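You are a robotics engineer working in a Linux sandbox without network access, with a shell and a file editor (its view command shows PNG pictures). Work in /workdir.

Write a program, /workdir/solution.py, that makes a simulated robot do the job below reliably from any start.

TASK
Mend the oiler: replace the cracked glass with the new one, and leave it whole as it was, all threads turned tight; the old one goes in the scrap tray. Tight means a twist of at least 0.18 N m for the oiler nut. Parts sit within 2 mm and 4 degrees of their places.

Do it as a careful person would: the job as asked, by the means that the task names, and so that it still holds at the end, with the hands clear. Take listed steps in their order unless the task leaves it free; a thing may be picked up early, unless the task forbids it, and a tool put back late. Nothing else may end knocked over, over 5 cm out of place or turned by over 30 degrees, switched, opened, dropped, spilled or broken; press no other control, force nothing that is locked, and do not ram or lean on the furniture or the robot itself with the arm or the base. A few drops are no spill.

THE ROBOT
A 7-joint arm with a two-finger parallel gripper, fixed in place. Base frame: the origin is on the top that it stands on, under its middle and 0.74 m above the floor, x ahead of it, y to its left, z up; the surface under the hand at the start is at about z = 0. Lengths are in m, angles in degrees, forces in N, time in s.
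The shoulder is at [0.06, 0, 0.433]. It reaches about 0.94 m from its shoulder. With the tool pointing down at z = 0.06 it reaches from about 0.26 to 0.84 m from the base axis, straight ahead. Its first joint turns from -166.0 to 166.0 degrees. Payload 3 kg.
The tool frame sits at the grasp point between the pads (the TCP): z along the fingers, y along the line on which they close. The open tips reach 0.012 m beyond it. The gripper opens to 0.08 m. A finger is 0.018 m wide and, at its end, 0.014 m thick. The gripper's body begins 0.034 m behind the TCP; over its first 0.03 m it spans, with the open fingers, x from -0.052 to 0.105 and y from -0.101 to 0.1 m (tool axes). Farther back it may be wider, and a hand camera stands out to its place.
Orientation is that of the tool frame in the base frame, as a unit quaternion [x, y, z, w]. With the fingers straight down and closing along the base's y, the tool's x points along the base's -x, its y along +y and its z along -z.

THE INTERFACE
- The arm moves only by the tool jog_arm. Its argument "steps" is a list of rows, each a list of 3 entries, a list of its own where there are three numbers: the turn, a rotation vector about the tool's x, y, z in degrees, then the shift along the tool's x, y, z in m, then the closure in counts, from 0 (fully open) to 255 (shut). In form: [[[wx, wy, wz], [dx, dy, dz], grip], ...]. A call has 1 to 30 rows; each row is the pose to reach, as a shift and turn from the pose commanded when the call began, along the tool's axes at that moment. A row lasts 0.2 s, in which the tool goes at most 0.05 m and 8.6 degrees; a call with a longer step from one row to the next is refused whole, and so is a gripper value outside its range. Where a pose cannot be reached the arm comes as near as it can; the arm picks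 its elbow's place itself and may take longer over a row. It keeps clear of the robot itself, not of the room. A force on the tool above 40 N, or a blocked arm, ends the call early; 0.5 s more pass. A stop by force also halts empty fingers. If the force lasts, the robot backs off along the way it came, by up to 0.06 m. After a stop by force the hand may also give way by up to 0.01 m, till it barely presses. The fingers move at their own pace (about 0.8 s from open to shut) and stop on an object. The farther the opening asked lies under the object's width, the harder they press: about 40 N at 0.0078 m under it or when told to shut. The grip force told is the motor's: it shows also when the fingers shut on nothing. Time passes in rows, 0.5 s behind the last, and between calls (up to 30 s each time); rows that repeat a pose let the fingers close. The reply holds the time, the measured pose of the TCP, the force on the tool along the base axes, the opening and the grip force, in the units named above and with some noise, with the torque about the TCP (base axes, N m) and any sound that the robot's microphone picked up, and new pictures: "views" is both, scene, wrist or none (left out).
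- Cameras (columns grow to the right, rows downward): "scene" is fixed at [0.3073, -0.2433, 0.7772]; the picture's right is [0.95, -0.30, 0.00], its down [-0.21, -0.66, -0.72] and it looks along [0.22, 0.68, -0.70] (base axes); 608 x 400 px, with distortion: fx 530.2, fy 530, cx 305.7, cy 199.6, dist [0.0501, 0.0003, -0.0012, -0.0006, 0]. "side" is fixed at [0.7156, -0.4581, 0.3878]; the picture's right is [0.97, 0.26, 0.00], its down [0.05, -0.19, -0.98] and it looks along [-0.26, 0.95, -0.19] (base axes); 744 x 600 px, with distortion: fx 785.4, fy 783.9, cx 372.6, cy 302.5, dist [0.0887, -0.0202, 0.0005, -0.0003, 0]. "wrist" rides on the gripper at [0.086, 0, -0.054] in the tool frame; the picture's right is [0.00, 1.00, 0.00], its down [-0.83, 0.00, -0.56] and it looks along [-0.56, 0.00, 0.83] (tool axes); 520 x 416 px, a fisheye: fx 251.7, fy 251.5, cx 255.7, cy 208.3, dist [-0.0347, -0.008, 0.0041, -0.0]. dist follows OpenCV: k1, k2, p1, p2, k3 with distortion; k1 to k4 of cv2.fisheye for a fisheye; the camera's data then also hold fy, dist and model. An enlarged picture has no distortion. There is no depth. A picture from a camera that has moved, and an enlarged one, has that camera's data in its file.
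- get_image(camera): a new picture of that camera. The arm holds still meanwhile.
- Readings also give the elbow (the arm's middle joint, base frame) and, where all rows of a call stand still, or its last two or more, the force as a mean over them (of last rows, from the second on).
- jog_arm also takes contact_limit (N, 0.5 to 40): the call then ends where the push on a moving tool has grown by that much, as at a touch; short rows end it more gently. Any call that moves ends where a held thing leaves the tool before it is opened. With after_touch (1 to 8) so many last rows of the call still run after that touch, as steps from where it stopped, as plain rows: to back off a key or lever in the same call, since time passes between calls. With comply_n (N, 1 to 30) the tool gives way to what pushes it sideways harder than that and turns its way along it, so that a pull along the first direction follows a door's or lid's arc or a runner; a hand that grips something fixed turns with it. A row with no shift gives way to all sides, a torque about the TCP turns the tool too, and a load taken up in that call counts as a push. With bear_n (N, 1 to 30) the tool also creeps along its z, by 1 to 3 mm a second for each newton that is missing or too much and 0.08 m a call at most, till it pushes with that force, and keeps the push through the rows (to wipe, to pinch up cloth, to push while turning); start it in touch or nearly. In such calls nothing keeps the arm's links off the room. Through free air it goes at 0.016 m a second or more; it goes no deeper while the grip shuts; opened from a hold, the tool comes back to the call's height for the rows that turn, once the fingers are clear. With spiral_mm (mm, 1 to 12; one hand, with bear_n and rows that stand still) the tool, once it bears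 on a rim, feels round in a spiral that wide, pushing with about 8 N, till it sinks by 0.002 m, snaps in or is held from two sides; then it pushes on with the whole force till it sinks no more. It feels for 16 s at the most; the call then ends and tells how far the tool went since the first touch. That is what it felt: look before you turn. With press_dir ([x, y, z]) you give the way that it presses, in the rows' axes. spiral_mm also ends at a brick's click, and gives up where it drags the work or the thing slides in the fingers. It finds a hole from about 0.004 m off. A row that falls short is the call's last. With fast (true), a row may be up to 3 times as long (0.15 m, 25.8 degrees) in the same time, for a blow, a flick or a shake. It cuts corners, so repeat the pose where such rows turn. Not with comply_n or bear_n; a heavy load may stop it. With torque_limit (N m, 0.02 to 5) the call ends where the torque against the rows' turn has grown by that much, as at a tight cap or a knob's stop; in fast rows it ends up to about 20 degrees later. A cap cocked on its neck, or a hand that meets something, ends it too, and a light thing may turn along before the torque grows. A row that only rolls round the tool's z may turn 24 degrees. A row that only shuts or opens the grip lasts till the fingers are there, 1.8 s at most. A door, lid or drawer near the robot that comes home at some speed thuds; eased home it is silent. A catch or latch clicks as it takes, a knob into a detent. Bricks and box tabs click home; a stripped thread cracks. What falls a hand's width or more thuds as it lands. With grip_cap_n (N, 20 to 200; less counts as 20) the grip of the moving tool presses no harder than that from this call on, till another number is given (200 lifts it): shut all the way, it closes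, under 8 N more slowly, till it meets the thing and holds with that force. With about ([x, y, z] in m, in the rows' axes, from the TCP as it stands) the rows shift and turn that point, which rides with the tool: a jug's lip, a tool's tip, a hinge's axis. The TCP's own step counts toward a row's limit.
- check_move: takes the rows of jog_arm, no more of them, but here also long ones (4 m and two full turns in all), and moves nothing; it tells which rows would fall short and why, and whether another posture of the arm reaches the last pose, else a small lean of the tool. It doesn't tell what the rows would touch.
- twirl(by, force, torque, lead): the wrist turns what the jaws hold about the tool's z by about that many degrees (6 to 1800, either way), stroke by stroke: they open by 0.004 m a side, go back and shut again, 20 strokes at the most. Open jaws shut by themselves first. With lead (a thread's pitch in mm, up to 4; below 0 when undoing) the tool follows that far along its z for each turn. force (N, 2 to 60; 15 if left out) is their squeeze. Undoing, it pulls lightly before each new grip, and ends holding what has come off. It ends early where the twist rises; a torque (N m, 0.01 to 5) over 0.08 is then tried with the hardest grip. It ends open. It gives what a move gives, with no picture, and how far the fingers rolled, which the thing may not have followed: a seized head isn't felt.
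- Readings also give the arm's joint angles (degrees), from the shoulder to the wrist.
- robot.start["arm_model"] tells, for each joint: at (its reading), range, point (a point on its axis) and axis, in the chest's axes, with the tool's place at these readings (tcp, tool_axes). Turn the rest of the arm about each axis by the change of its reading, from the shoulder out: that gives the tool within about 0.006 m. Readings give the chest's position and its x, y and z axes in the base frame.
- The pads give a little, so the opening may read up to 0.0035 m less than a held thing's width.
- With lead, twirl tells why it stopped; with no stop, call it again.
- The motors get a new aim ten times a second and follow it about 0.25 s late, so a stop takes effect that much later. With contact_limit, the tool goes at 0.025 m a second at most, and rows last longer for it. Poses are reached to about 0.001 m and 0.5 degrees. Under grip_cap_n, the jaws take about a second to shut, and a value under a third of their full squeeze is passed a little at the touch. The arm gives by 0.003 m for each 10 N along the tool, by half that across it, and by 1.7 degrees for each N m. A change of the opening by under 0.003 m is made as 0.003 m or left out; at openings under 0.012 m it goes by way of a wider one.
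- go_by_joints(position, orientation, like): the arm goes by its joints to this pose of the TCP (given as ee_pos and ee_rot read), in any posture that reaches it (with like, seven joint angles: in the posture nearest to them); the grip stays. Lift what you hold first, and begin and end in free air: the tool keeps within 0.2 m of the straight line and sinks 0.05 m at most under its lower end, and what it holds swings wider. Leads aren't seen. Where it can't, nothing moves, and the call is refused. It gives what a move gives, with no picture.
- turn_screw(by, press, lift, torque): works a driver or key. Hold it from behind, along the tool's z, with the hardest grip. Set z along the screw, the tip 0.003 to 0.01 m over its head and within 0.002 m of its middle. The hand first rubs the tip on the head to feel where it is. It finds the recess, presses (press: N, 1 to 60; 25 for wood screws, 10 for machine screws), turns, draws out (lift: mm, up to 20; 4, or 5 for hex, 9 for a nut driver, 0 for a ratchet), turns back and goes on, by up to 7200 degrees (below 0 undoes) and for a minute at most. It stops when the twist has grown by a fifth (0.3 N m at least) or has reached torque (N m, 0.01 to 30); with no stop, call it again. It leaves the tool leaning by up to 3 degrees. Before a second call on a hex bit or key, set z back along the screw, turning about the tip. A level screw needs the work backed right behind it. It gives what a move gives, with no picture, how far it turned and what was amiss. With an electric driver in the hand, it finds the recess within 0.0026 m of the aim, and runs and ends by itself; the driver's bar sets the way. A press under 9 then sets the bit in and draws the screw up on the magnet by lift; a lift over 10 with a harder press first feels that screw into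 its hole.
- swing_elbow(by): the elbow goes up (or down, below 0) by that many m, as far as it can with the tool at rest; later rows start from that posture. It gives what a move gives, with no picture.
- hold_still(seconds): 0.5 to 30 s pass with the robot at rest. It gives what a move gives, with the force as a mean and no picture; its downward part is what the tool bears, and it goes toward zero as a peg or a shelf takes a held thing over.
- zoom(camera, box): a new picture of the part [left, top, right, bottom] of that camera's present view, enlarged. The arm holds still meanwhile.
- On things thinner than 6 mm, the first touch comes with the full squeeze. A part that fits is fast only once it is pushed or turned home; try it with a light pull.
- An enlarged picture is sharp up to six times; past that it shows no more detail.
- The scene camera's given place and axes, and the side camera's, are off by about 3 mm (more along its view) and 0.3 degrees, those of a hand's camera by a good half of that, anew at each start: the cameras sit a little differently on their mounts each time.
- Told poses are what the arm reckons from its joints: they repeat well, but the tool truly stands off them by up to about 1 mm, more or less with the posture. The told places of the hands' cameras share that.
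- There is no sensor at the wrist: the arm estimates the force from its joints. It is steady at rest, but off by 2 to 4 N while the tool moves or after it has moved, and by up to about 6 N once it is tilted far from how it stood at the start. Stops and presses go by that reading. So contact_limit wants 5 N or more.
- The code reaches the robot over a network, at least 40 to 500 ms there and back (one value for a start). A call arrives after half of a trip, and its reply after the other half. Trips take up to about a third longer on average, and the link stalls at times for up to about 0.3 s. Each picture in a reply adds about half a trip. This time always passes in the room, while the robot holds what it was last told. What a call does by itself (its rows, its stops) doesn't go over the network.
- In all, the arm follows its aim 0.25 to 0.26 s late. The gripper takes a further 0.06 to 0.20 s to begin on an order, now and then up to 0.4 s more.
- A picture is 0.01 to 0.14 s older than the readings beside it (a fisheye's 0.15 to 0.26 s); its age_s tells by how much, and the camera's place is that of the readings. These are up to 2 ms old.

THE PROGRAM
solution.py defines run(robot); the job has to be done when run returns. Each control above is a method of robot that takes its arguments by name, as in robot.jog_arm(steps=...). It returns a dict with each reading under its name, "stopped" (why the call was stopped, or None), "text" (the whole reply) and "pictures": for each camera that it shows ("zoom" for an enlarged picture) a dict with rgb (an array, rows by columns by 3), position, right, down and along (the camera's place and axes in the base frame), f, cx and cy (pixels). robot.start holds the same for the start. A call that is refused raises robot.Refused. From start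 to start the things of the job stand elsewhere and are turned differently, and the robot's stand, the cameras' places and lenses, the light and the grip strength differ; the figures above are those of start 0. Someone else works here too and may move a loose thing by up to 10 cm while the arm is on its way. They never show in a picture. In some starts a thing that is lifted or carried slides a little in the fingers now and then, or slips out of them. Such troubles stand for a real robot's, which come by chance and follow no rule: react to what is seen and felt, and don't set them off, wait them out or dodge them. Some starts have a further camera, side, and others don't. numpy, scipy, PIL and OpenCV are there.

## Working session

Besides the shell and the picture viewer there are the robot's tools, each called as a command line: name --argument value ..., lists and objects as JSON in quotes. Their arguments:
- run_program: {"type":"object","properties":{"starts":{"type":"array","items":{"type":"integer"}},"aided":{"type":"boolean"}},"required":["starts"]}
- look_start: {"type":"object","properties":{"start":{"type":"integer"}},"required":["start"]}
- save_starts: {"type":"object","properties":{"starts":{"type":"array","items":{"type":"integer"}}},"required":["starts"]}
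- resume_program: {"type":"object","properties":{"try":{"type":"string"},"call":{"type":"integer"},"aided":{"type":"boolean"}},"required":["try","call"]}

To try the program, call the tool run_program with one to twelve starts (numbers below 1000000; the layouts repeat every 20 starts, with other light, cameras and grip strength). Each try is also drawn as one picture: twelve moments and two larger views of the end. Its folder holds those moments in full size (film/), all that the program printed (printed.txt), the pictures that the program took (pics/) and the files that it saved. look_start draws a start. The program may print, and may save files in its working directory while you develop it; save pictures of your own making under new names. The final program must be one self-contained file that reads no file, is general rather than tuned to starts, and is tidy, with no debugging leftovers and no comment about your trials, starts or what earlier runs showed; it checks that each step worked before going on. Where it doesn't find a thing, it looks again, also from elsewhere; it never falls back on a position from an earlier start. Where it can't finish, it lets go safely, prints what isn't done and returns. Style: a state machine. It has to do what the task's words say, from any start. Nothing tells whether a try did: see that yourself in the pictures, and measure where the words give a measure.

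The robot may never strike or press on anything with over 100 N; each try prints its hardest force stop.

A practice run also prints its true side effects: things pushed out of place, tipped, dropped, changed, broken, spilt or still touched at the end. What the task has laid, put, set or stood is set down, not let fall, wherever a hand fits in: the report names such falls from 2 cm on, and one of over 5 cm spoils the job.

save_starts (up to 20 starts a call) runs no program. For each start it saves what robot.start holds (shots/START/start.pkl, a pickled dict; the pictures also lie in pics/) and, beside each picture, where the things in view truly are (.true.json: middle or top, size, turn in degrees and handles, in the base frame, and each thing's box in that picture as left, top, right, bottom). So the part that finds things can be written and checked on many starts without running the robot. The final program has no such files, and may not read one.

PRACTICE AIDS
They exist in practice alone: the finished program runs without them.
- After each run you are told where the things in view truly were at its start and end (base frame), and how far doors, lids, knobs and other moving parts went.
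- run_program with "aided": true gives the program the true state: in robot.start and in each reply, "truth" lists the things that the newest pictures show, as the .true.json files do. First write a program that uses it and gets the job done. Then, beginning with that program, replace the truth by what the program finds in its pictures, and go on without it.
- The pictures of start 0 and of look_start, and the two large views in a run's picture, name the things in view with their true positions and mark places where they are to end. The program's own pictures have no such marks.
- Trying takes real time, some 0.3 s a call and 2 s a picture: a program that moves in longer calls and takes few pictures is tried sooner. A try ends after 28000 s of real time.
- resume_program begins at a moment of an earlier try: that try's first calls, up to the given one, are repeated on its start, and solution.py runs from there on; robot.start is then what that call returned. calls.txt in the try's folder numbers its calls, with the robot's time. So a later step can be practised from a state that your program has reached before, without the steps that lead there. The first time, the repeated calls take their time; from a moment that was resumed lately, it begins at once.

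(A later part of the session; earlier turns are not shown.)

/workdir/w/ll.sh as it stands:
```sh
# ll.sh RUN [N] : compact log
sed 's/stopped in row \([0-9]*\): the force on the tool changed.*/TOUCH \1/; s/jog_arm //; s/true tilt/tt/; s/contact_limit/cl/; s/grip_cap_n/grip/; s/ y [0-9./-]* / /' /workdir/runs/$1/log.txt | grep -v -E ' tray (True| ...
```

```bash
cd /workdir && sh w/ll.sh $(ls runs | tail -1) 50
```

```text
   0.0 STATE FIT_NUT #0 cpu 0
   0.0  find nut [426.4 38.6 98.8]
 619.3   v002 settle nut score 0.62 ev 124 [442.8 79.6 16.0] lean 180.0 ERR [-0.2 -0.4 -0.0] tt 180
 619.3    check would fall short: row 9, 10, 11 (row 9: joint 2, 7 at its end (1 is at the shoulder); short by 0.0 m and 59.0 
 619.3   stance [442.8 79.6 16.7] yaw 96 (39) tilt -30
 634.7   v003 settle nut score 0.89 ev 214 [442.7 78.9 15.9] lean 180.0 ERR [-0.3 -1.1 -0.1] tt 180
 641.4    #19 {'cl': 6} [442.9 79.4 16.5] w 48.0 F [0.8, 0.0, 1.1] g 0.1 tz 0.01  
 643.3    #20 {'grip': 30} [442.9 79.2 16.5] w 27.0 F [0.3, 0.3, 1.1] g 28.2 tz 0.08  
 643.3  picked nut [0.5 0.0 0.4]
 643.3   stance [584.2 35.9 17.5] yaw 96 (47) tilt 45
 650.0    #23 {} [558.5 46.5 197.3] w 7.4 F [-0.8, -1.4, -1.8] g 0.1 tz 0.13  stopped in row 9: the held thing left the tool; the commanded pose is no
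 650.0 PRINT Trying to set the nut on its thread: the part has slipped out of the fingers.
 653.0 STATE FIT_NUT #25 cpu 5
 653.0  find nut [558.5 46.5 197.3]
 664.5   v005 settle nut score 0.60 ev 113 [572.0 -66.4 16.0] lean 180.0 ERR [0.0 -0.4 -0.0] tt 180
 664.5   stance [572.0 -66.4 16.6] yaw 125 (88) tilt 45
 684.6   v006 settle nut score 0.81 ev 187 [571.8 -65.7 16.1] lean 180.0 ERR [-0.2 0.3 0.1] tt 180
 690.3    #44 {'cl': 6} [571.7 -66.3 17.1] w 48.0 F [0.3, -0.9, -2.2] g 0.2 tz 0.13  
 692.2    #45 {'grip': 30} [571.6 -66.3 17.1] w 27.0 F [0.0, -1.1, -2.1] g 27.7 tz 0.12  
 692.2  picked nut [-1.0 -0.0 0.4]
 692.2   stance [416.2 -15.6 17.4] yaw 125 (83) tilt -30
 700.9 PRINT Trying to set the nut on its thread: it found no way there; nothing moved.
 700.9   stance [416.2 -15.6 17.4] yaw 126 (83) tilt -30
 710.0    #55 {'cl': 6} [416.6 -15.2 17.6] w 26.9 F [0.5, -0.8, 4.9] g 27.5 tz 0.14  
 714.3   v008 settle nut score 0.84 ev 212 [411.4 -23.8 13.7] lean 89.4 ERR [0.8 -1.2 -0.2] tt 90
 714.3 STATE FIT_NUT #59 cpu 12
 714.3   stance [404.5 -14.0 16.6] yaw 125 (83) tilt 45
 723.0   v009 settle nut score 0.73 ev 139 [410.7 -22.7 13.9] lean 89.8 ERR [0.0 -0.1 -0.0] tt 90
 729.6    #70 {'cl': 6} [404.2 -13.5 16.8] w 46.9 F [-0.1, -2.5, -3.0] g 0.1 tz 0.22  
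 732.0    #71 {'grip': 30} [404.1 -13.6 16.9] w 26.8 F [-0.3, -2.4, -2.9] g 25.1 tz 0.2  
 732.0  picked nut [5.8 -0.0 10.0]
 732.0    check would fall short: row 8 (row 8: joint 5 at its end (1 is at the shoulder); short by 0.054 m and 0.0 degrees; n
 732.0    check would fall short: row 8 (row 8: joint 2, 5 at its end (1 is at the shoulder); short by 0.049 m and 1.0 degrees
 732.0   stance [408.1 -17.1 16.8] yaw 155 (113) tilt -35
 741.0    #78 {'cl': 6} [408.6 -17.5 17.0] w 26.8 F [1.1, -0.3, 1.9] g 25.8 tz 0.05  
 745.4   v010 settle nut score 0.86 ev 156 [408.7 -18.1 0.1] lean 0.0 ERR [0.7 -1.1 0.1] tt 0
 745.4   stance [408.7 -18.1 14.6] yaw 125 (83) tilt 0
 751.3   v011 settle nut score 0.82 ev 139 [408.1 -18.0 0.2] lean 0.0 ERR [0.1 -1.0 0.2] tt 0
 758.1    #91 {'cl': 6} [408.2 -18.3 14.4] w 46.8 F [-0.7, -0.6, -1.7] g 0.1 tz 0.01  
 760.0    #92 {'grip': 30} [408.2 -18.5 14.4] w 26.8 F [-0.6, -0.8, -1.9] g 29.0 tz 0.0  
 760.0  picked nut [-0.5 -0.0 14.2]
 768.6   v012 hold nut [-0.3 0.0 14.1] pitch 0.2 at [450.6 177.6 164.6] score 0.88 ERR [0.6 -0.4 0.6] tt 0
 773.8    #101 {'cl': 6} [450.6 177.0 161.2] w 26.8 F [-0.2, -1.1, 0.7] g 24.8 tz 0.09  TOUCH 7
 775.0   v013 hold nut [-0.4 0.0 14.0] pitch 0.1 at [450.4 177.3 147.2] score 0.77 ERR [0.4 -0.7 0.2] tt 0
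 779.3   v014 settle nut score 0.83 ev 142 [449.9 177.2 146.7] lean 0.0 ERR [-0.1 -0.8 -0.3] tt 0
 779.3 STATE FIT_NUT #107 cpu 17
 779.3 STATE SCREW_DOWN #107 cpu 17
 786.0   v015 settle nut score 0.84 ev 144 [450.2 177.4 146.7] lean 0.0 ERR [0.2 -0.6 -0.3] tt 0
 786.0   nut yaw 169.0
 855.5    #115 twirl {'by': 1080, 'force': 20, 'lead': 1.25, 'torque': 0.2} [450.4 177.4 157.3] w 43.0 F [-0.1, 0.7, 0.3] g 0.0 tz 0.06  
```

```bash
cd /workdir && cat w/build.sh && wc -l src/*.py && cat src/a_vision.py
```

```text
cd /workdir
if [ "$1" = final ]; then cat src/[a-y]_*.py > solution.py; else cat src/[a-y]_*.py src/z_debug.py $1 > solution.py; fi
python3 -m py_compile solution.py && wc -l solution.py
  388 src/a_vision.py
  149 src/b_bench.py
  179 src/c_arm.py
  370 src/d_hands.py
  259 src/e_job.py
   79 src/z_debug.py
 1424 total
"""Mend a drip oiler: take off nut and cover, swap the cracked glass for the new one, close it up.

The parts are bodies of revolution. They are found by fitting their outlines to pictures of the
hand camera, and every grip, release and seat is checked before the next state begins.
Lengths are in m and angles in degrees; part drawings are in mm.
"""
from collections import Counter, namedtuple
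from enum import Enum

import cv2
import numpy as np
from scipy import ndimage
from scipy.spatial.transform import Rotation

MM = 0.001
UP = np.array([0.0, 0.0, 1.0])

Pose = namedtuple("Pose", "pos axis")
Fit = namedtuple("Fit", "pose score evidence")


def unit(v):
    return v / np.linalg.norm(v, axis=-1, keepdims=True)


def heading(angle):
    return np.array([np.cos(np.radians(angle)), np.sin(np.radians(angle)), 0.0])


def bearing(v):
    return np.degrees(np.arctan2(v[1], v[0]))


def at(xy, z):
    return np.array([xy[0], xy[1], z])


def apart(a, b):
    """Distance as seen from above."""
    return np.linalg.norm(np.asarray(a)[..., :2] - np.asarray(b)[..., :2], axis=-1)


def lean(axis):
    """Angle between an axis and the vertical."""
    return np.degrees(np.arccos(np.clip(axis[2], -1, 1)))


def directions(widest, step=15):
    """Axes about `step` apart that lean by up to `widest`."""
    axes = []
    for tip in np.radians(np.arange(0, widest + 1, step)):
        count = max(1, round(360 * np.sin(tip) / step))
        axes += [np.sin(tip) * heading(360 * k / count) + np.cos(tip) * UP for k in range(count)]
    return axes


def square_grid(half, step):
    """Level offsets that fill a square, as rows by columns by 3."""
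    ticks = step * np.arange(-round(half / step), round(half / step) + 1)
    x, y = np.meshgrid(ticks, ticks, indexing="ij")
    return np.stack([x, y, np.zeros_like(x)], -1)


# ---------------------------------------------------------------- shapes

class Shape:
    """A body of revolution, drawn as polygons of (radius, height) in mm; its pose is at its foot."""

    CELL = 0.1

    def __init__(self, *polygons, clear=False):
        self.polygons = [np.array(p, float) for p in polygons]
        self.clear = clear
        corners = np.vstack(self.polygons)
        self.rings = corners[corners[:, 0] > 0] * MM
        self.walls = [np.array([a[0], a[1], b[1]]) * MM for p in self.polygons
                      for a, b in zip(p, np.roll(p, -1, 0)) if a[0] == b[0] and b[1] - a[1] > 2]
        self.radius, self.height = corners.max(0) * MM
        section = np.zeros((int(corners[:, 1].max() / self.CELL) + 5,
                            int(corners[:, 0].max() / self.CELL) + 3), np.uint8)
        for p in self.polygons:
            cv2.fillPoly(section, [np.round(p / self.CELL + [0, 2]).astype(np.int32)], 1)
        self.section = cv2.erode(section, np.ones((5, 5), np.uint8)).astype(bool)

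    def raised(self, height):
        return [p + [0, height / MM] for p in self.polygons]

    def middle(self, pose):
        return pose.pos + pose.axis * self.height / 2

    def extent(self, pose):
        """Heights of the lowest and of the highest point."""
        centres = pose.pos[2] + self.rings[:, 1] * pose.axis[2]
        spans = self.rings[:, 0] * np.linalg.norm(pose.axis[:2])
        return (centres - spans).min(), (centres + spans).max()

    def resting(self, place, axis):
        """The pose with that axis whose middle is over the place and whose lowest point is as high as it."""
        pose = Pose(place - axis * self.height / 2, axis)
        return Pose(pose.pos + UP * (place[2] - self.extent(pose)[0]), axis)

    def hides(self, pose, points):
        """Which points lie inside the opaque material."""
        if self.clear:
            return np.zeros(points.shape[:-1], bool)
        h = (points - pose.pos) @ pose.axis
        r = np.linalg.norm(points - pose.pos - h[..., None] * pose.axis, axis=-1)
        rows, cols = self.section.shape
        return self.section[np.clip(np.round(h / MM / self.CELL + 2), 0, rows - 1).astype(int),
                            np.clip(np.round(r / MM / self.CELL), 0, cols - 1).astype(int)]

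    def outline(self, pose, view, step, hiders=()):
        """Points and tangents of the edges that the view can see."""
        to_eye = view.eye - pose.pos
        across = to_eye - (to_eye @ pose.axis) * pose.axis + 1e-7 * np.cross(pose.axis, [1, 2, 3])
        u = unit(across)
        v = np.cross(pose.axis, u)
        points, tangents = [], []
        for r, h in self.rings:
            t = np.linspace(0, 2 * np.pi, max(10, int(2 * np.pi * r / step)), endpoint=False)[:, None]
            points.append(pose.pos + h * pose.axis + r * (np.cos(t) * u + np.sin(t) * v))
            tangents.append(np.cos(t) * v - np.sin(t) * u)
        for r, low, high in self.walls:
            c = r / np.linalg.norm(across)
            h = np.arange(low + step / 2, high, step)[:, None]
            for side in (1, -1) if c < 0.95 else ():
                points.append(pose.pos + h * pose.axis + r * (c * u + side * np.sqrt(1 - c * c) * v))
                tangents.append(np.tile(pose.axis, (len(h), 1)))
        points, tangents = np.vstack(points), np.vstack(tangents)
        reach = np.r_[0.5, 1.0, 1.7, np.arange(2.5, 90, 1.5)] * MM
        rays = points[:, None] + reach[:, None] * unit(view.eye - points)[:, None]
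        hidden = self.hides(pose, rays) | view.hand_hides(rays)
        for shape, place in hiders:
            hidden |= shape.hides(place, rays)
        seen = ~hidden.any(1)
        return points[seen], tangents[seen]


NUT = Shape([(5.3, 0), (8.5, 0), (9, 0.5), (9, 4), (13.6, 4), (14, 4.4), (14, 15.5), (13.65, 16), (4.7, 16),
             (4.2, 15.6), (4.2, 1)])
COVER = Shape([(26, 0), (29, 0), (29, 7.6), (27.6, 9), (11, 9), (11, 21), (10, 22), (4.9, 22),
               (4.5, 21.6), (4.5, 6), (26, 6)])
GLASS = Shape([(21.9, 0), (24.2, 0), (25, 0.8), (25, 54.2), (24.2, 55), (21.9, 55), (21.5, 54.6),
               (21.5, 0.4)], clear=True)
STEM = Shape([(0, 68), (4, 68), (4, 150.5), (2.9, 152), (0, 152)])
CUP = Shape([(0, 62), (29, 62), (29, 74), (27.1, 74), (25.6, 72.5), (25.6, 68), (0, 68)])

GLASS_SEAT, COVER_SEAT, NUT_SEAT = 0.068, 0.117, 0.139
TRAY_HALF, TRAY_FLOOR, TRAY_RIM = (0.065, 0.055), 0.004, 0.022
HEAD = Shape(*COVER.raised(COVER_SEAT), *NUT.raised(NUT_SEAT))


# ---------------------------------------------------------------- pictures

class View:
    """A picture with its camera; `hand` is the tool's (position, rotation, opening) for the hand camera."""

    def __init__(self, picture, hand=None, mount=np.zeros(6)):
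        self.picture, self.hand = picture, hand
        self.rgb = cv2.GaussianBlur(picture["rgb"].astype(np.float32), (0, 0), 0.9)
        self.tone = np.sqrt(self.rgb + 8)
        self.remount(mount)
        slopes = np.linalg.norm(self.tone[2:, ::3] - self.tone[:-2, ::3], axis=-1) / 2
        self.grain = max(0.015, np.percentile(slopes[self.rgb[1:-1, ::3].max(-1) > 20], 35))
        hue, saturation, value = cv2.split(cv2.cvtColor(self.rgb / 255, cv2.COLOR_RGB2HSV))
        self.green = (hue > 62) & (hue < 170) & (saturation > 0.1) & (value > 0.08)
        self.brass = (hue > 26) & (hue <= 62) & (saturation + 0.4 * value > 0.66)
        self.red = ((hue < 15) | (hue > 345)) & (saturation > 0.35) & (value > 0.2)
        blueness = (self.rgb[..., 2] + 2) / (self.rgb[..., 1] + 2)
        usual = np.median(blueness[self.green] if self.green.mean() > 0.02 else blueness)
        self.yellow = self.brass | (blueness < 0.82 * usual) & (value > 0.12)

    def remount(self, mount):
        """Applies the hand camera's offset (shift and turn, in tool axes) from its told place."""
        self.eye = np.array(self.picture["position"], float)
        self.axes = np.array([self.picture[k] for k in ("right", "down", "along")], float)
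        if self.hand:
            rotation = self.hand[1]
            self.eye += rotation.apply(mount[:3])
            self.axes = Rotation.from_rotvec(rotation.apply(mount[3:])).apply(self.axes)

    def project(self, points):
        return project(self.picture, (points - self.eye) @ self.axes.T)

    def shows(self, points):
        """Which points fall in the picture."""
        rows, cols = self.rgb.shape[:2]
        uv = self.project(points)
        ahead = unit(points - self.eye) @ self.axes[2] > 0.5
        return ahead & (uv > 1).all(-1) & (uv < [cols - 2, rows - 2]).all(-1)

    def read(self, image, points):
        """The values of an image of this view at a rows by columns by 3 array of points; 0 outside."""
        return sample(image.astype(np.float32), self.project(points)) * self.shows(points)

    def yellow_shares(self, outline):
        """How much of an outline, and how much of a band round it, is brass or amber."""
        uv = self.project(outline)
        outside = cv2.fillConvexPoly(np.ones(self.yellow.shape, np.uint8), cv2.convexHull(uv.astype(np.int32)), 0)
        gap = cv2.distanceTransform(outside, cv2.DIST_L2, 3) * np.linalg.norm(outline[0] - self.eye)
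        band = np.abs(gap / self.picture["f"] - 5 * MM) < 3 * MM
        return self.read(self.yellow, outline[None]).mean(), (self.yellow & band).sum() / (band.sum() + 1)

    def detail(self):
        """Fine contrast, in units of the picture's usual one: this is how clear glass shows."""
        grey = self.tone.mean(-1)
        band = np.abs(cv2.GaussianBlur(grey, (0, 0), 0.7) - cv2.GaussianBlur(grey, (0, 0), 2.0))
        return np.minimum(band / (np.median(band[self.rgb.max(-1) > 20]) + 1e-3), 8)

    def hand_hides(self, points):
        """Which points lie inside the fingers or the palm."""
        if not self.hand:
            return np.zeros(points.shape[:-1], bool)
        position, rotation, opening = self.hand
        x, y, z = np.moveaxis((points - position) @ rotation.as_matrix(), -1, 0)
        out = np.abs(y) - opening / 2 - 0.75 * np.clip(-z - 0.009, 0, 0.018)
        finger = (np.abs(x) < 0.0105) & (out > 0) & (out < 0.016) & (z < 0.013) & (z > -0.04)
        palm = (np.abs(x) < 0.026) & (np.abs(y) < 0.1) & (z < -0.034) & (z > -0.1)
        return finger | palm

    def normals(self, points, tangents):
        """Pixel places of edge points and the edges' unit normals there."""
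        uv = self.project(points)
        along = unit(self.project(points + 1e-5 * tangents) - uv + 1e-12)
        return uv, along[:, ::-1] * [-1, 1]

    def edges_near(self, uv, normal, reach):
        """Offsets along the normals (px) and strengths (0 to 1) of the edges near the given places."""
        steps = np.arange(-reach - 2, reach + 3.0)
        line = uv[:, None] + steps[:, None] * normal[:, None]
        tone = np.mean([sample(self.tone, line + k * normal[:, None, ::-1] * [1, -1])
                        for k in (-4, -2, 0, 2, 4)], 0)
        slope = np.linalg.norm(tone[:, 2:] - tone[:, :-2], axis=-1) / 2
        before, here, after = slope[:, :-2], slope[:, 1:-1], slope[:, 2:]
        peak = (here >= before) & (here > after)
        shift = np.where(peak, (after - before) / (2 * np.maximum(2 * here - before - after, 1e-9)), 0)
        return steps[2:-2] + shift, peak * self.strength(here)

    def strength(self, slope):
        ratio = (slope / (1.6 * self.grain)) ** 4
        return ratio / (1 + ratio)

    def edge_maps(self, spread):
        """Edge strength for eight directions of the normal, spread over some pixels."""
        gx, gy = (cv2.Sobel(self.tone, cv2.CV_32F, *d) / 8 for d in ((1, 0), (0, 1)))
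        size = 2 * int(round(spread)) + 1
        disc = cv2.getStructuringElement(cv2.MORPH_ELLIPSE, (size, size))
        maps = []
        for angle in np.arange(8) * np.pi / 8:
            c, s = float(np.cos(angle)), float(np.sin(angle))
            line = np.zeros((7, 7), np.float32)
            cv2.line(line, (round(3 + 3 * s), round(3 - 3 * c)), (round(3 - 3 * s), round(3 + 3 * c)), 1)
            across, along = (np.linalg.norm(cv2.filter2D(g, -1, line / line.sum()), axis=-1)
                             for g in (gx * c + gy * s, gy * c - gx * s))
            strength = self.strength(np.maximum(across - along, 0)).astype(np.float32)
            maps.append(cv2.GaussianBlur(cv2.dilate(strength, disc), (0, 0), max(spread / 2, 0.5)))
        return np.array(maps)


def project(camera, q):
    """Pixel places of points given in the camera's axes."""
    x, y, z = np.moveaxis(q, -1, 0)
    k = camera.get("dist")
    if camera.get("model") == "fisheye":
        r = np.hypot(x, y) + 1e-12
        t = np.arctan2(r, z)
        scale = t * (1 + k[0] * t ** 2 + k[1] * t ** 4 + k[2] * t ** 6 + k[3] * t ** 8) / r
        u, v = x * scale, y * scale
    else:
        u, v = x / np.maximum(z, 1e-3), y / np.maximum(z, 1e-3)
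        if k is not None:
            r2 = np.minimum(u * u + v * v, 2)
            scale = 1 + k[0] * r2 + k[1] * r2 ** 2 + k[4] * r2 ** 3
            u, v = (u * scale + 2 * k[2] * u * v + k[3] * (r2 + 2 * u * u),
                    v * scale + 2 * k[3] * u * v + k[2] * (r2 + 2 * v * v))
    return np.stack([camera["f"] * u + camera["cx"], camera.get("fy", camera["f"]) * v + camera["cy"]], -1)


def sample(image, uv):
    """The image at a rows by columns by 2 array of pixel places."""
    return cv2.remap(image, uv.astype(np.float32), None, cv2.INTER_LINEAR, borderMode=cv2.BORDER_REPLICATE)


# ---------------------------------------------------------------- outline fitting

def edge_terms(shape, pose, view, reach, hiders):
    """For each visible edge point: how it moves in the picture (px per m), and the edges near it."""
    points, tangents = shape.outline(pose, view, 1.2 * MM, hiders)
    inside = view.shows(points)
    points, tangents = points[inside], tangents[inside]
    if len(points) < 20:
        return None
    uv, normal = view.normals(points, tangents)
    gain = np.stack([((view.project(points + 1e-5 * e) - uv) * normal).sum(1) for e in np.eye(3)], 1) / 1e-5
    scale = np.median(np.linalg.norm(gain, axis=1))
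    offsets, strengths = view.edges_near(uv, normal, int(np.ceil(reach * scale)) + 2)
    return points, gain, scale, offsets, strengths


def refine(shape, pose, views, slack, hiders=(), mount=None, blur=1.2 * MM):
    """Moves a pose until the shape's outline lies on the edges in the views.

    slack is how far the pose may be off: sideways, in height and in lean. A given mount of
    the hand camera is adjusted in place along with it.
    """
    free = 6 if mount is None else 12
    spread = np.r_[slack[0], slack[0], slack[1], [np.radians(slack[2])] * 3, [2 * MM] * 3, [0.003] * 3][:free]
    moved = np.zeros(free)
    for sigma in np.geomspace(blur, 0.12 * MM, 5):
        terms = [(view, edge_terms(shape, pose, view, 3 * sigma, hiders)) for view in views]
        terms = [(view, t) for view, t in terms if t]
        if not terms:
            return Fit(pose, 0.0, 0.0)
        pivot = shape.middle(pose)
        step = np.zeros(free)
        for _ in range(6):
            lhs, rhs = np.diag(spread ** -2), -moved / spread ** 2
            for view, (points, gain, scale, offsets, strengths) in terms:
                rows = [gain, np.cross(points - pivot, gain)]
                if mount is not None:
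                    tool = view.hand[1].as_matrix()
                    rows += [-gain @ tool, -np.cross(points - view.eye, gain) @ tool]
                rows = np.hstack(rows)
                width = max(sigma * scale, 0.7)
                near = strengths * np.exp(-0.5 * ((offsets - (rows @ step)[:, None]) / width) ** 2)
                total = near.sum(1) + 1e-9
                weight = total / (total + 0.15) / (4 * width) ** 2
                lhs += rows.T @ (rows * weight[:, None])
                rhs += rows.T @ (weight * (near * offsets).sum(1) / total)
            step = np.linalg.solve(lhs, rhs)
        moved += step
        axis = Rotation.from_rotvec(step[3:6]).apply(pose.axis)
        pose = Pose(pivot + step[:3] - axis * shape.height / 2, axis)
        if mount is not None:
            mount += step[6:]
            for view in views:
                view.remount(mount)
    return rate(shape, pose, views, hiders)


def best(fits):
    return max(fits, key=lambda fit: fit.evidence)


def rate(shape, pose, views, hiders=()):
    """How much of the outline lies on edges: as a share, and as a sum over what is there by chance."""
    hits = []
    for view in views:
        terms = edge_terms(shape, pose, view, 0.6 * MM, hiders)
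        if terms:
            _, _, scale, offsets, strengths = terms
            hits.append((strengths * np.exp(-0.5 * (offsets / max(0.2 * MM * scale, 0.8)) ** 2)).max(1))
    hits = np.concatenate(hits) if hits else np.zeros(1)
    return Fit(pose, hits.mean(), (hits - 0.3).sum())


def scan(shape, poses, view, shifts, step, keep, hiders=()):
    """The few best of the given poses, each tried at all of the shifts."""
    scale = view.picture["f"] / np.linalg.norm(shape.middle(poses[0]) - view.eye)
    maps = view.edge_maps(0.5 * step * scale)
    maps -= np.array([cv2.blur(m, (int(10 * MM * scale) + 3,) * 2) for m in maps]) / 2
    limit = np.array(maps.shape[:0:-1]) - 1
    found = []
    for pose in poses:
        points, tangents = shape.outline(pose, view, max(3 * MM, 3 / scale), hiders)
        if len(points) < 10:
            continue
        _, normal = view.normals(points, tangents)
        bins = np.round(np.arctan2(normal[:, 1], normal[:, 0]) * 8 / np.pi).astype(int) % 8
        uv = np.round(view.project(points + shifts[:, None])).astype(int)
        inside = ((uv >= 0) & (uv <= limit)).all(-1)
        uv = np.clip(uv, 0, limit)
        scores = (maps[bins, uv[..., 1], uv[..., 0]] * inside).mean(1)
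        for _ in range(keep):
            best = scores.argmax()
            found.append((scores[best], Pose(pose.pos + shifts[best], pose.axis)))
            scores[np.linalg.norm(shifts - shifts[best], axis=1) < 2.5 * step] = -1
    return [pose for _, pose in sorted(found, key=lambda f: -f[0])[:keep]]


def search(shape, poses, views, half, slack, hiders=(), keep=4, rise=0.0):
    """The best fit near any of the poses: within `half` sideways and `rise` in height."""
    step = max(1.5 * MM, half / 14)
    levels = step * np.arange(-round(rise / step), round(rise / step) + 1)
    shifts = (square_grid(half, step) + levels[:, None, None, None] * UP).reshape(-1, 3)
    starts = scan(shape, poses, views[0], shifts, step, keep, hiders)
    fits = [refine(shape, start, views, slack, hiders, blur=0.8 * step) for start in starts]
    return best(fits) if fits else Fit(poses[0], 0.0, 0.0)
```

```bash
cd /workdir && cat src/b_bench.py src/c_arm.py
```

```text
# ---------------------------------------------------------------- the bench

def ring(radius, z, count=8):
    return [at(radius * heading(angle), z) for angle in np.arange(count) * 360 / count]


def peaks(scores, places, least, spacing):
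    """The places of the local maxima above `least`, the best first."""
    top = (scores == ndimage.maximum_filter(scores, spacing)) & (scores > least)
    found = []
    for place in places[top][np.argsort(-scores[top])]:
        if all(apart(place, other) > 0.03 for other in found):
            found.append(place)
    return found


def calibrate(views, fits, mount):
    """Finds the oiler's axis and the hand camera's true mount from views of its head all round."""
    terms = np.vstack([np.hstack([np.eye(3)[:, :2], -view.hand[1].as_matrix()]) for view in views])
    rough = np.linalg.lstsq(terms, np.concatenate([fit.pose.pos for fit in fits]), rcond=None)[0]
    mount[:3] += rough[2:]
    for view in views:
        view.remount(mount)
    pose = refine(HEAD, Pose(at(rough, 0), UP), views, (0.01, 1e-5, 0.01), mount=mount).pose
    return at(pose.pos, 0), min(rate(HEAD, pose, [view]).score for view in views)


def oiler_candidates(views):
    """Places where the views show a small brass head on a dark foot, the likeliest first."""
    grid = square_grid(0.88, 0.008)
    scores = np.zeros(grid.shape[:2])
    for view in views:
        def share(mask, offsets):
            return np.mean([view.read(mask, grid + offset) for offset in offsets], 0)

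        dark = ~view.green & ~view.brass & (view.rgb.max(-1) < np.median(view.rgb.max(-1)))
        head = share(view.brass, ring(0.02, 0.125) + ring(0, 0.15, 1))
        alone = share(~view.brass, ring(0.07, 0.16))
        foot = share(dark, ring(0.02, 0.015)) * share(view.green, ring(0.1, 0))
        scores += head * alone ** 2 * (0.1 + foot)
    scores[np.abs(apart(grid, UP) - 0.56) > 0.3] = 0
    return peaks(ndimage.gaussian_filter(scores, 1), grid, 0.08, 9)


class Bench:
    """A map of the table round the oiler: what is bare, where the tray is, how high things stand."""

    CELL = 0.003

    def __init__(self, oiler):
        self.oiler = oiler
        self.cells = oiler + square_grid(0.51, self.CELL)
        self.bare = np.zeros(self.cells.shape[:2], bool)
        self.tray = None

    def index(self, points):
        ij = np.round((points[..., :2] - self.cells[0, 0, :2]) / self.CELL).astype(int)
        return tuple(np.moveaxis(np.clip(ij, 0, len(self.cells) - 1), -1, 0))

    def in_sight(self, view, z):
        """Cells whose points at height z the view sees steeply and past the oiler."""
        points = self.cells + z * UP
        seen = view.shows(points) & (apart(points, view.eye) < 1.1 * (view.eye[2] - z))
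        for h in np.arange(0.04, 0.16, 0.01):
            seen &= apart(points + (view.eye - points) * (h - z) / (view.eye[2] - z), self.oiler) > 0.036
        return seen

    def note(self, view, load=None):
        """Takes in a picture from above; `load` is the middle of a part that hides some of it."""
        seen = self.in_sight(view, 0)
        if load is not None:
            rays, to_load = unit(self.cells - view.eye), load - view.eye
            seen &= np.linalg.norm(np.cross(rays, to_load), axis=-1) > 0.045
        rough = ndimage.gaussian_filter(view.read(view.detail(), self.cells), 3) > 2.3
        self.bare[seen] = ((view.read(view.green, self.cells) > 0.5) & ~rough)[seen]
        return self.find_tray(view)

    def find_tray(self, view):
        """Looks for a whole red rectangle of the tray's size; tells whether there was one."""
        red = view.read(view.red, self.cells + TRAY_RIM * UP) > 0.5
        labels, count = ndimage.label(ndimage.binary_opening(red, np.ones((2, 2))))
        for k in range(1, count + 1):
            spots = self.cells[labels == k][:, :2].astype(np.float32)
            centre, size, angle = cv2.minAreaRect(spots)
            corners = np.c_[cv2.boxPoints((centre, size, angle)), np.full(4, TRAY_RIM)]
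            if (0.095 < min(size) and max(size) < 0.17 and view.shows(corners).all()
                    and len(spots) * self.CELL ** 2 > 0.5 * size[0] * size[1]):
                self.tray = Pose(at(centre, TRAY_FLOOR), heading(angle + 90 * (size[1] > size[0])))
                return True
        return False

    def in_tray(self, points):
        """How far points lie inside the tray's outer edge."""
        if self.tray is None:
            return np.full(np.shape(points)[:-1], -1.0)
        offset = points - self.tray.pos
        return np.minimum(TRAY_HALF[0] - np.abs(offset @ self.tray.axis),
                          TRAY_HALF[1] - np.abs(offset @ np.cross(UP, self.tray.axis)))

    def on_oiler(self, point, within=0.035):
        return apart(point, self.oiler) < within and point[2] > GLASS_SEAT

    def floor(self, place):
        return TRAY_FLOOR if self.in_tray(place) > 0 else 0.0

    def heights(self, parts):
        """How high things stand in each cell, with the given parts; large unknown things count as tall."""
        to_oiler, in_tray = apart(self.cells, self.oiler), self.in_tray(self.cells)
        unknown = ~self.bare & (to_oiler > 0.11) & (in_tray < -0.03)
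        heights = 0.13 * ndimage.binary_opening(unknown, np.ones((30, 30)), border_value=1)
        heights[in_tray > -0.002] = TRAY_RIM
        heights[in_tray > 0.007] = TRAY_FLOOR
        heights[(to_oiler < 0.08) & ~self.bare] = 0.014
        heights[to_oiler < 0.04] = 0.045
        heights[to_oiler < CUP.radius] = CUP.height
        heights[to_oiler < STEM.radius] = STEM.height
        for part in parts:
            under = apart(self.cells, part.middle) < part.shape.radius + self.CELL
            heights[under] = np.maximum(heights[under], part.shape.extent(part.pose)[1])
        return heights

    def room(self, parts):
        """Distance of each cell from whatever is not bare table."""
        room = ndimage.distance_transform_edt(self.bare) * self.CELL
        for part in parts:
            room = np.minimum(room, apart(self.cells, part.middle) - part.shape.radius)
        return room

    def free_spot(self, parts, wanted):
        """A bare spot within easy reach, with the wanted room round it if there is any, near the oiler."""
        to_oiler = apart(self.cells, self.oiler)
        scores = np.minimum(np.minimum(self.room(parts), to_oiler - 0.06), wanted) - 0.15 * to_oiler
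        scores -= np.maximum(np.abs(apart(self.cells, UP) - 0.54) - 0.13, 0)
        return self.cells[np.unravel_index(scores.argmax(), scores.shape)].copy()

    def spots(self, view, yellow):
        """Places where the view shows something small, of brass or amber, or else of clear glass."""
        z, cue = 0.012, view.yellow
        if not yellow:
            opaque = ndimage.binary_opening(~view.green, np.ones((4, 4)))
            plain = ~ndimage.binary_dilation(opaque, iterations=5)
            z, cue = 0.035, np.maximum(view.detail() - 2, 0) * plain / 4
        cue = view.read(cue, self.cells + z * UP) * self.in_sight(view, z)
        scores = ndimage.gaussian_filter(cue, 5) - ndimage.gaussian_filter(cue, 15)
        on_table = ndimage.gaussian_filter(view.read(view.green | view.red, self.cells), 15) > 0.4
        in_reach = np.abs(apart(self.cells, UP) - 0.55) < 0.32
        return peaks(scores * on_table * in_reach, self.cells, 0.06, 13)


# ---------------------------------------------------------------- the arm

SHOULDER = np.array([0.06, 0.0, 0.433])
WRIST_BACK, WRIST_REACH = 0.21, 0.79     # from the tool back to the wrist, and from there to the shoulder
FULL_OPENING = 0.08
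OVERVIEW = 0.33                          # height of the tool for pictures of the table

Stance = namedtuple("Stance", "pos yaw tilt")


class Trouble(Exception):
    """A step did not work; its state may be tried again."""


def wrap(angle):
    return (angle + 180) % 360 - 180


def attitude(yaw, tilt):
    """Fingers down and the camera looking along the yaw; a positive tilt lifts the camera's side."""
    return Rotation.from_euler("ZY", [yaw, 180 + tilt], degrees=True)


def wrist_middle(place):
    """The yaw at which the last joint is in the middle of its range."""
    return bearing(place - SHOULDER) + 45


def hand_points(opening):
    """Points that fill the fingers, palm, camera and wrist, in tool axes."""
    inner = opening / 2 / MM
    boxes = [((-26, 26), (-101, 101), (-100, -34)), ((-52, -26), (-17, 17), (-80, -36)),
             ((70, 94), (-15, 15), (-75, -45)), ((94, 105), (-15, 15), (-75, -60)),
             ((-45, 45), (-90, 45), (-250, -100))]
    for side in (1, -1):
        boxes += [((-9, 9), (side * inner, side * (inner + 14)), (-10, 12)),
                  ((-10, 10), (side * (inner + 10), side * (inner + 26)), (-34, -14))]
    grids = [np.meshgrid(*(np.linspace(a, b, int(abs(b - a) / 12) + 2) for a, b in box)) for box in boxes]
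    return np.vstack([np.stack(grid, -1).reshape(-1, 3) for grid in grids]) * MM


class Arm:
    """Moves in terms of place, yaw and tilt, and takes pictures."""

    def __init__(self, robot):
        self.robot = robot
        self.grip = 0
        self.load_width = None
        self.mount = np.zeros(6)
        self.read(robot.start)
        self.lens = robot.start["pictures"]["wrist"]
        self.lens_place = self.rot.inv().apply(np.array(self.lens["position"]) - self.pos)
        self.lens_axes = self.rot.inv().apply([self.lens[k] for k in ("right", "down", "along")])

    def read(self, reply):
        self.pos = np.array(reply["ee_pos"], float)
        self.rot = Rotation.from_quat(reply["ee_rot"])
        self.width = reply["width"]
        self.joints = reply["joint angles"]
        self.torque = np.array(reply["ft_torque"], float)
        _, across, along = self.rot.as_matrix().T
        rough = bearing(self.pos - SHOULDER) - self.joints[6]
        self.yaw = rough + wrap(bearing(across) - 90 - rough)
        self.tilt = np.degrees(np.arctan2(-along @ heading(self.yaw), -along[2]))

    def call(self, control, **arguments):
        """Runs a control and tells why it stopped, if it did; a lost load is a Trouble."""
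        reply = getattr(self.robot, control)(**arguments)
        self.read(reply)
        stopped = reply["stopped"] or ""
        if self.load_width and (self.width < self.load_width - 4 * MM or "left the tool" in stopped):
            self.load_width = None
            raise Trouble("the part has slipped out of the fingers")
        return stopped

    def row(self, pos, yaw, tilt):
        back = self.rot.inv()
        turn = (back * attitude(yaw, tilt)).as_rotvec(degrees=True)
        return [turn.tolist(), back.apply(pos - self.pos).tolist(), self.grip]

    def path(self, goal, stride):
        """Stances that lead to the goal on an arc round the base."""
        a, b = (np.array([apart(p, SHOULDER), bearing(p - SHOULDER), p[2], yaw, tilt])
                for p, yaw, tilt in ((self.pos, self.yaw, self.tilt), goal))
        d = b - a
        length = np.linalg.norm([d[0], max(a[0], b[0]) * np.radians(d[1]), d[2]])
        count = int(max(length / stride, np.hypot(d[3], d[4]) / 7.5)) + 1
        return [Stance(at(SHOULDER + r * heading(azimuth), z), yaw, tilt)
                for r, azimuth, z, yaw, tilt in np.linspace(a, b, count + 1)[1:]]

    def follow(self, stances, **limits):
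        for first in range(0, len(stances), 30):
            stopped = self.call("jog_arm", steps=[self.row(*s) for s in stances[first:first + 30]], **limits)
            if stopped:
                return stopped
        return ""

    def move(self, goal, stride=0.03):
        stopped = self.follow(self.path(goal, stride))
        if stopped or np.linalg.norm(self.pos - goal.pos) > 8 * MM:
            raise Trouble(f"the arm did not get there: {stopped or 'out of reach'}")

    def move_exactly(self, goal):
        self.move(goal, 0.01)
        for _ in range(2):
            if np.linalg.norm(self.pos - goal.pos) > 0.3 * MM:
                self.move(goal)

    def at_height(self, z):
        return Stance(at(self.pos, z), self.yaw, self.tilt)

    def feel(self, goal, stride=2 * MM):
        """Moves slowly towards the goal and tells whether a touch stopped it."""
        return bool(self.follow(self.path(goal, stride), contact_limit=6))

    def unwind(self):
        """Brings the elbow back over the arm, well up in the air, before it wanders round the shoulder.

        It does that when the upper arm passes the vertical with the elbow out to one side.
        """
        if abs(self.joints[2]) > (70 if self.joints[1] > 8 else 20):
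            self.move(self.at_height(max(self.pos[2], OVERVIEW)))
            azimuth = bearing(self.pos - SHOULDER)
            self.call("go_by_joints", position=self.pos.tolist(), orientation=self.rot.as_quat().tolist(),
                      like=[azimuth, 0, 0, self.joints[3], 0, 45, azimuth - self.yaw])

    def reaches(self, goal):
        """Whether the arm can come down on the goal from above, with some way to spare."""
        wrist = goal.pos - attitude(goal.yaw, goal.tilt).apply([0, 0, WRIST_BACK])
        if np.linalg.norm(wrist - SHOULDER) > WRIST_REACH:
            return False
        way = [s._replace(pos=at(s.pos, 0.2)) for s in self.path(goal, 1.0)[::-3][::-1]]
        way.append(goal._replace(pos=goal.pos - 0.008 * (UP + unit(at(goal.pos, 0)))))
        text = self.robot.check_move(steps=[self.row(*s) for s in way])["text"]
        return "fall short" not in text or ("joint 3" in text and "another posture" in text)

    def still(self, **limits):
        return self.call("jog_arm", steps=[[[0, 0, 0], [0, 0, 0], self.grip]] * 2, **limits)

    def roll(self, turn):
        """Turns the hand clockwise about its axis and tells the twist against that."""
        self.call("jog_arm", steps=[[[0, 0, turn], [0, 0, 0], self.grip]])
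        return self.torque[2]

    def open(self, width=FULL_OPENING):
        self.load_width = None
        self.grip = int(255 * max(0, 1 - width / FULL_OPENING))
        self.still()

    def close(self, force):
        self.grip = 255
        self.still(grip_cap_n=force)

    def hand(self):
        return self.pos, self.rot, self.width

    def picture(self, camera="wrist"):
        self.call("hold_still", seconds=0.5)
        picture = self.robot.get_image(camera=camera)["pictures"][camera]
        return View(picture, self.hand() if camera == "wrist" else None, self.mount)

    def look(self, target, radius, camera="wrist"):
        """An enlarged view of a ball round the target, or None where the camera does not show it."""
        lens = self.robot.start["pictures"][camera]
        eye, axes = lens["position"], np.array([lens[k] for k in ("right", "down", "along")])
        if camera == "wrist":
            self.call("hold_still", seconds=0.5)
            eye, axes = self.pos + self.rot.apply(self.lens_place), self.rot.apply(self.lens_axes)
        ray = axes @ (target - eye)
        size = np.array(lens["rgb"].shape[1::-1])
        centre = project(lens, ray)
        if unit(ray)[2] < 0.5 or (centre < 8).any() or (centre > size - 8).any():
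            return None
        half = int(np.clip(lens["f"] * radius / np.linalg.norm(ray), 40, 150))
        left, top = np.clip(centre - half, 0, size - 2 * half - 1).astype(int).tolist()
        reply = self.robot.zoom(camera=camera, box=[left, top, left + 2 * half, top + 2 * half])
        return View(reply["pictures"]["zoom"], self.hand() if camera == "wrist" else None, self.mount)
```

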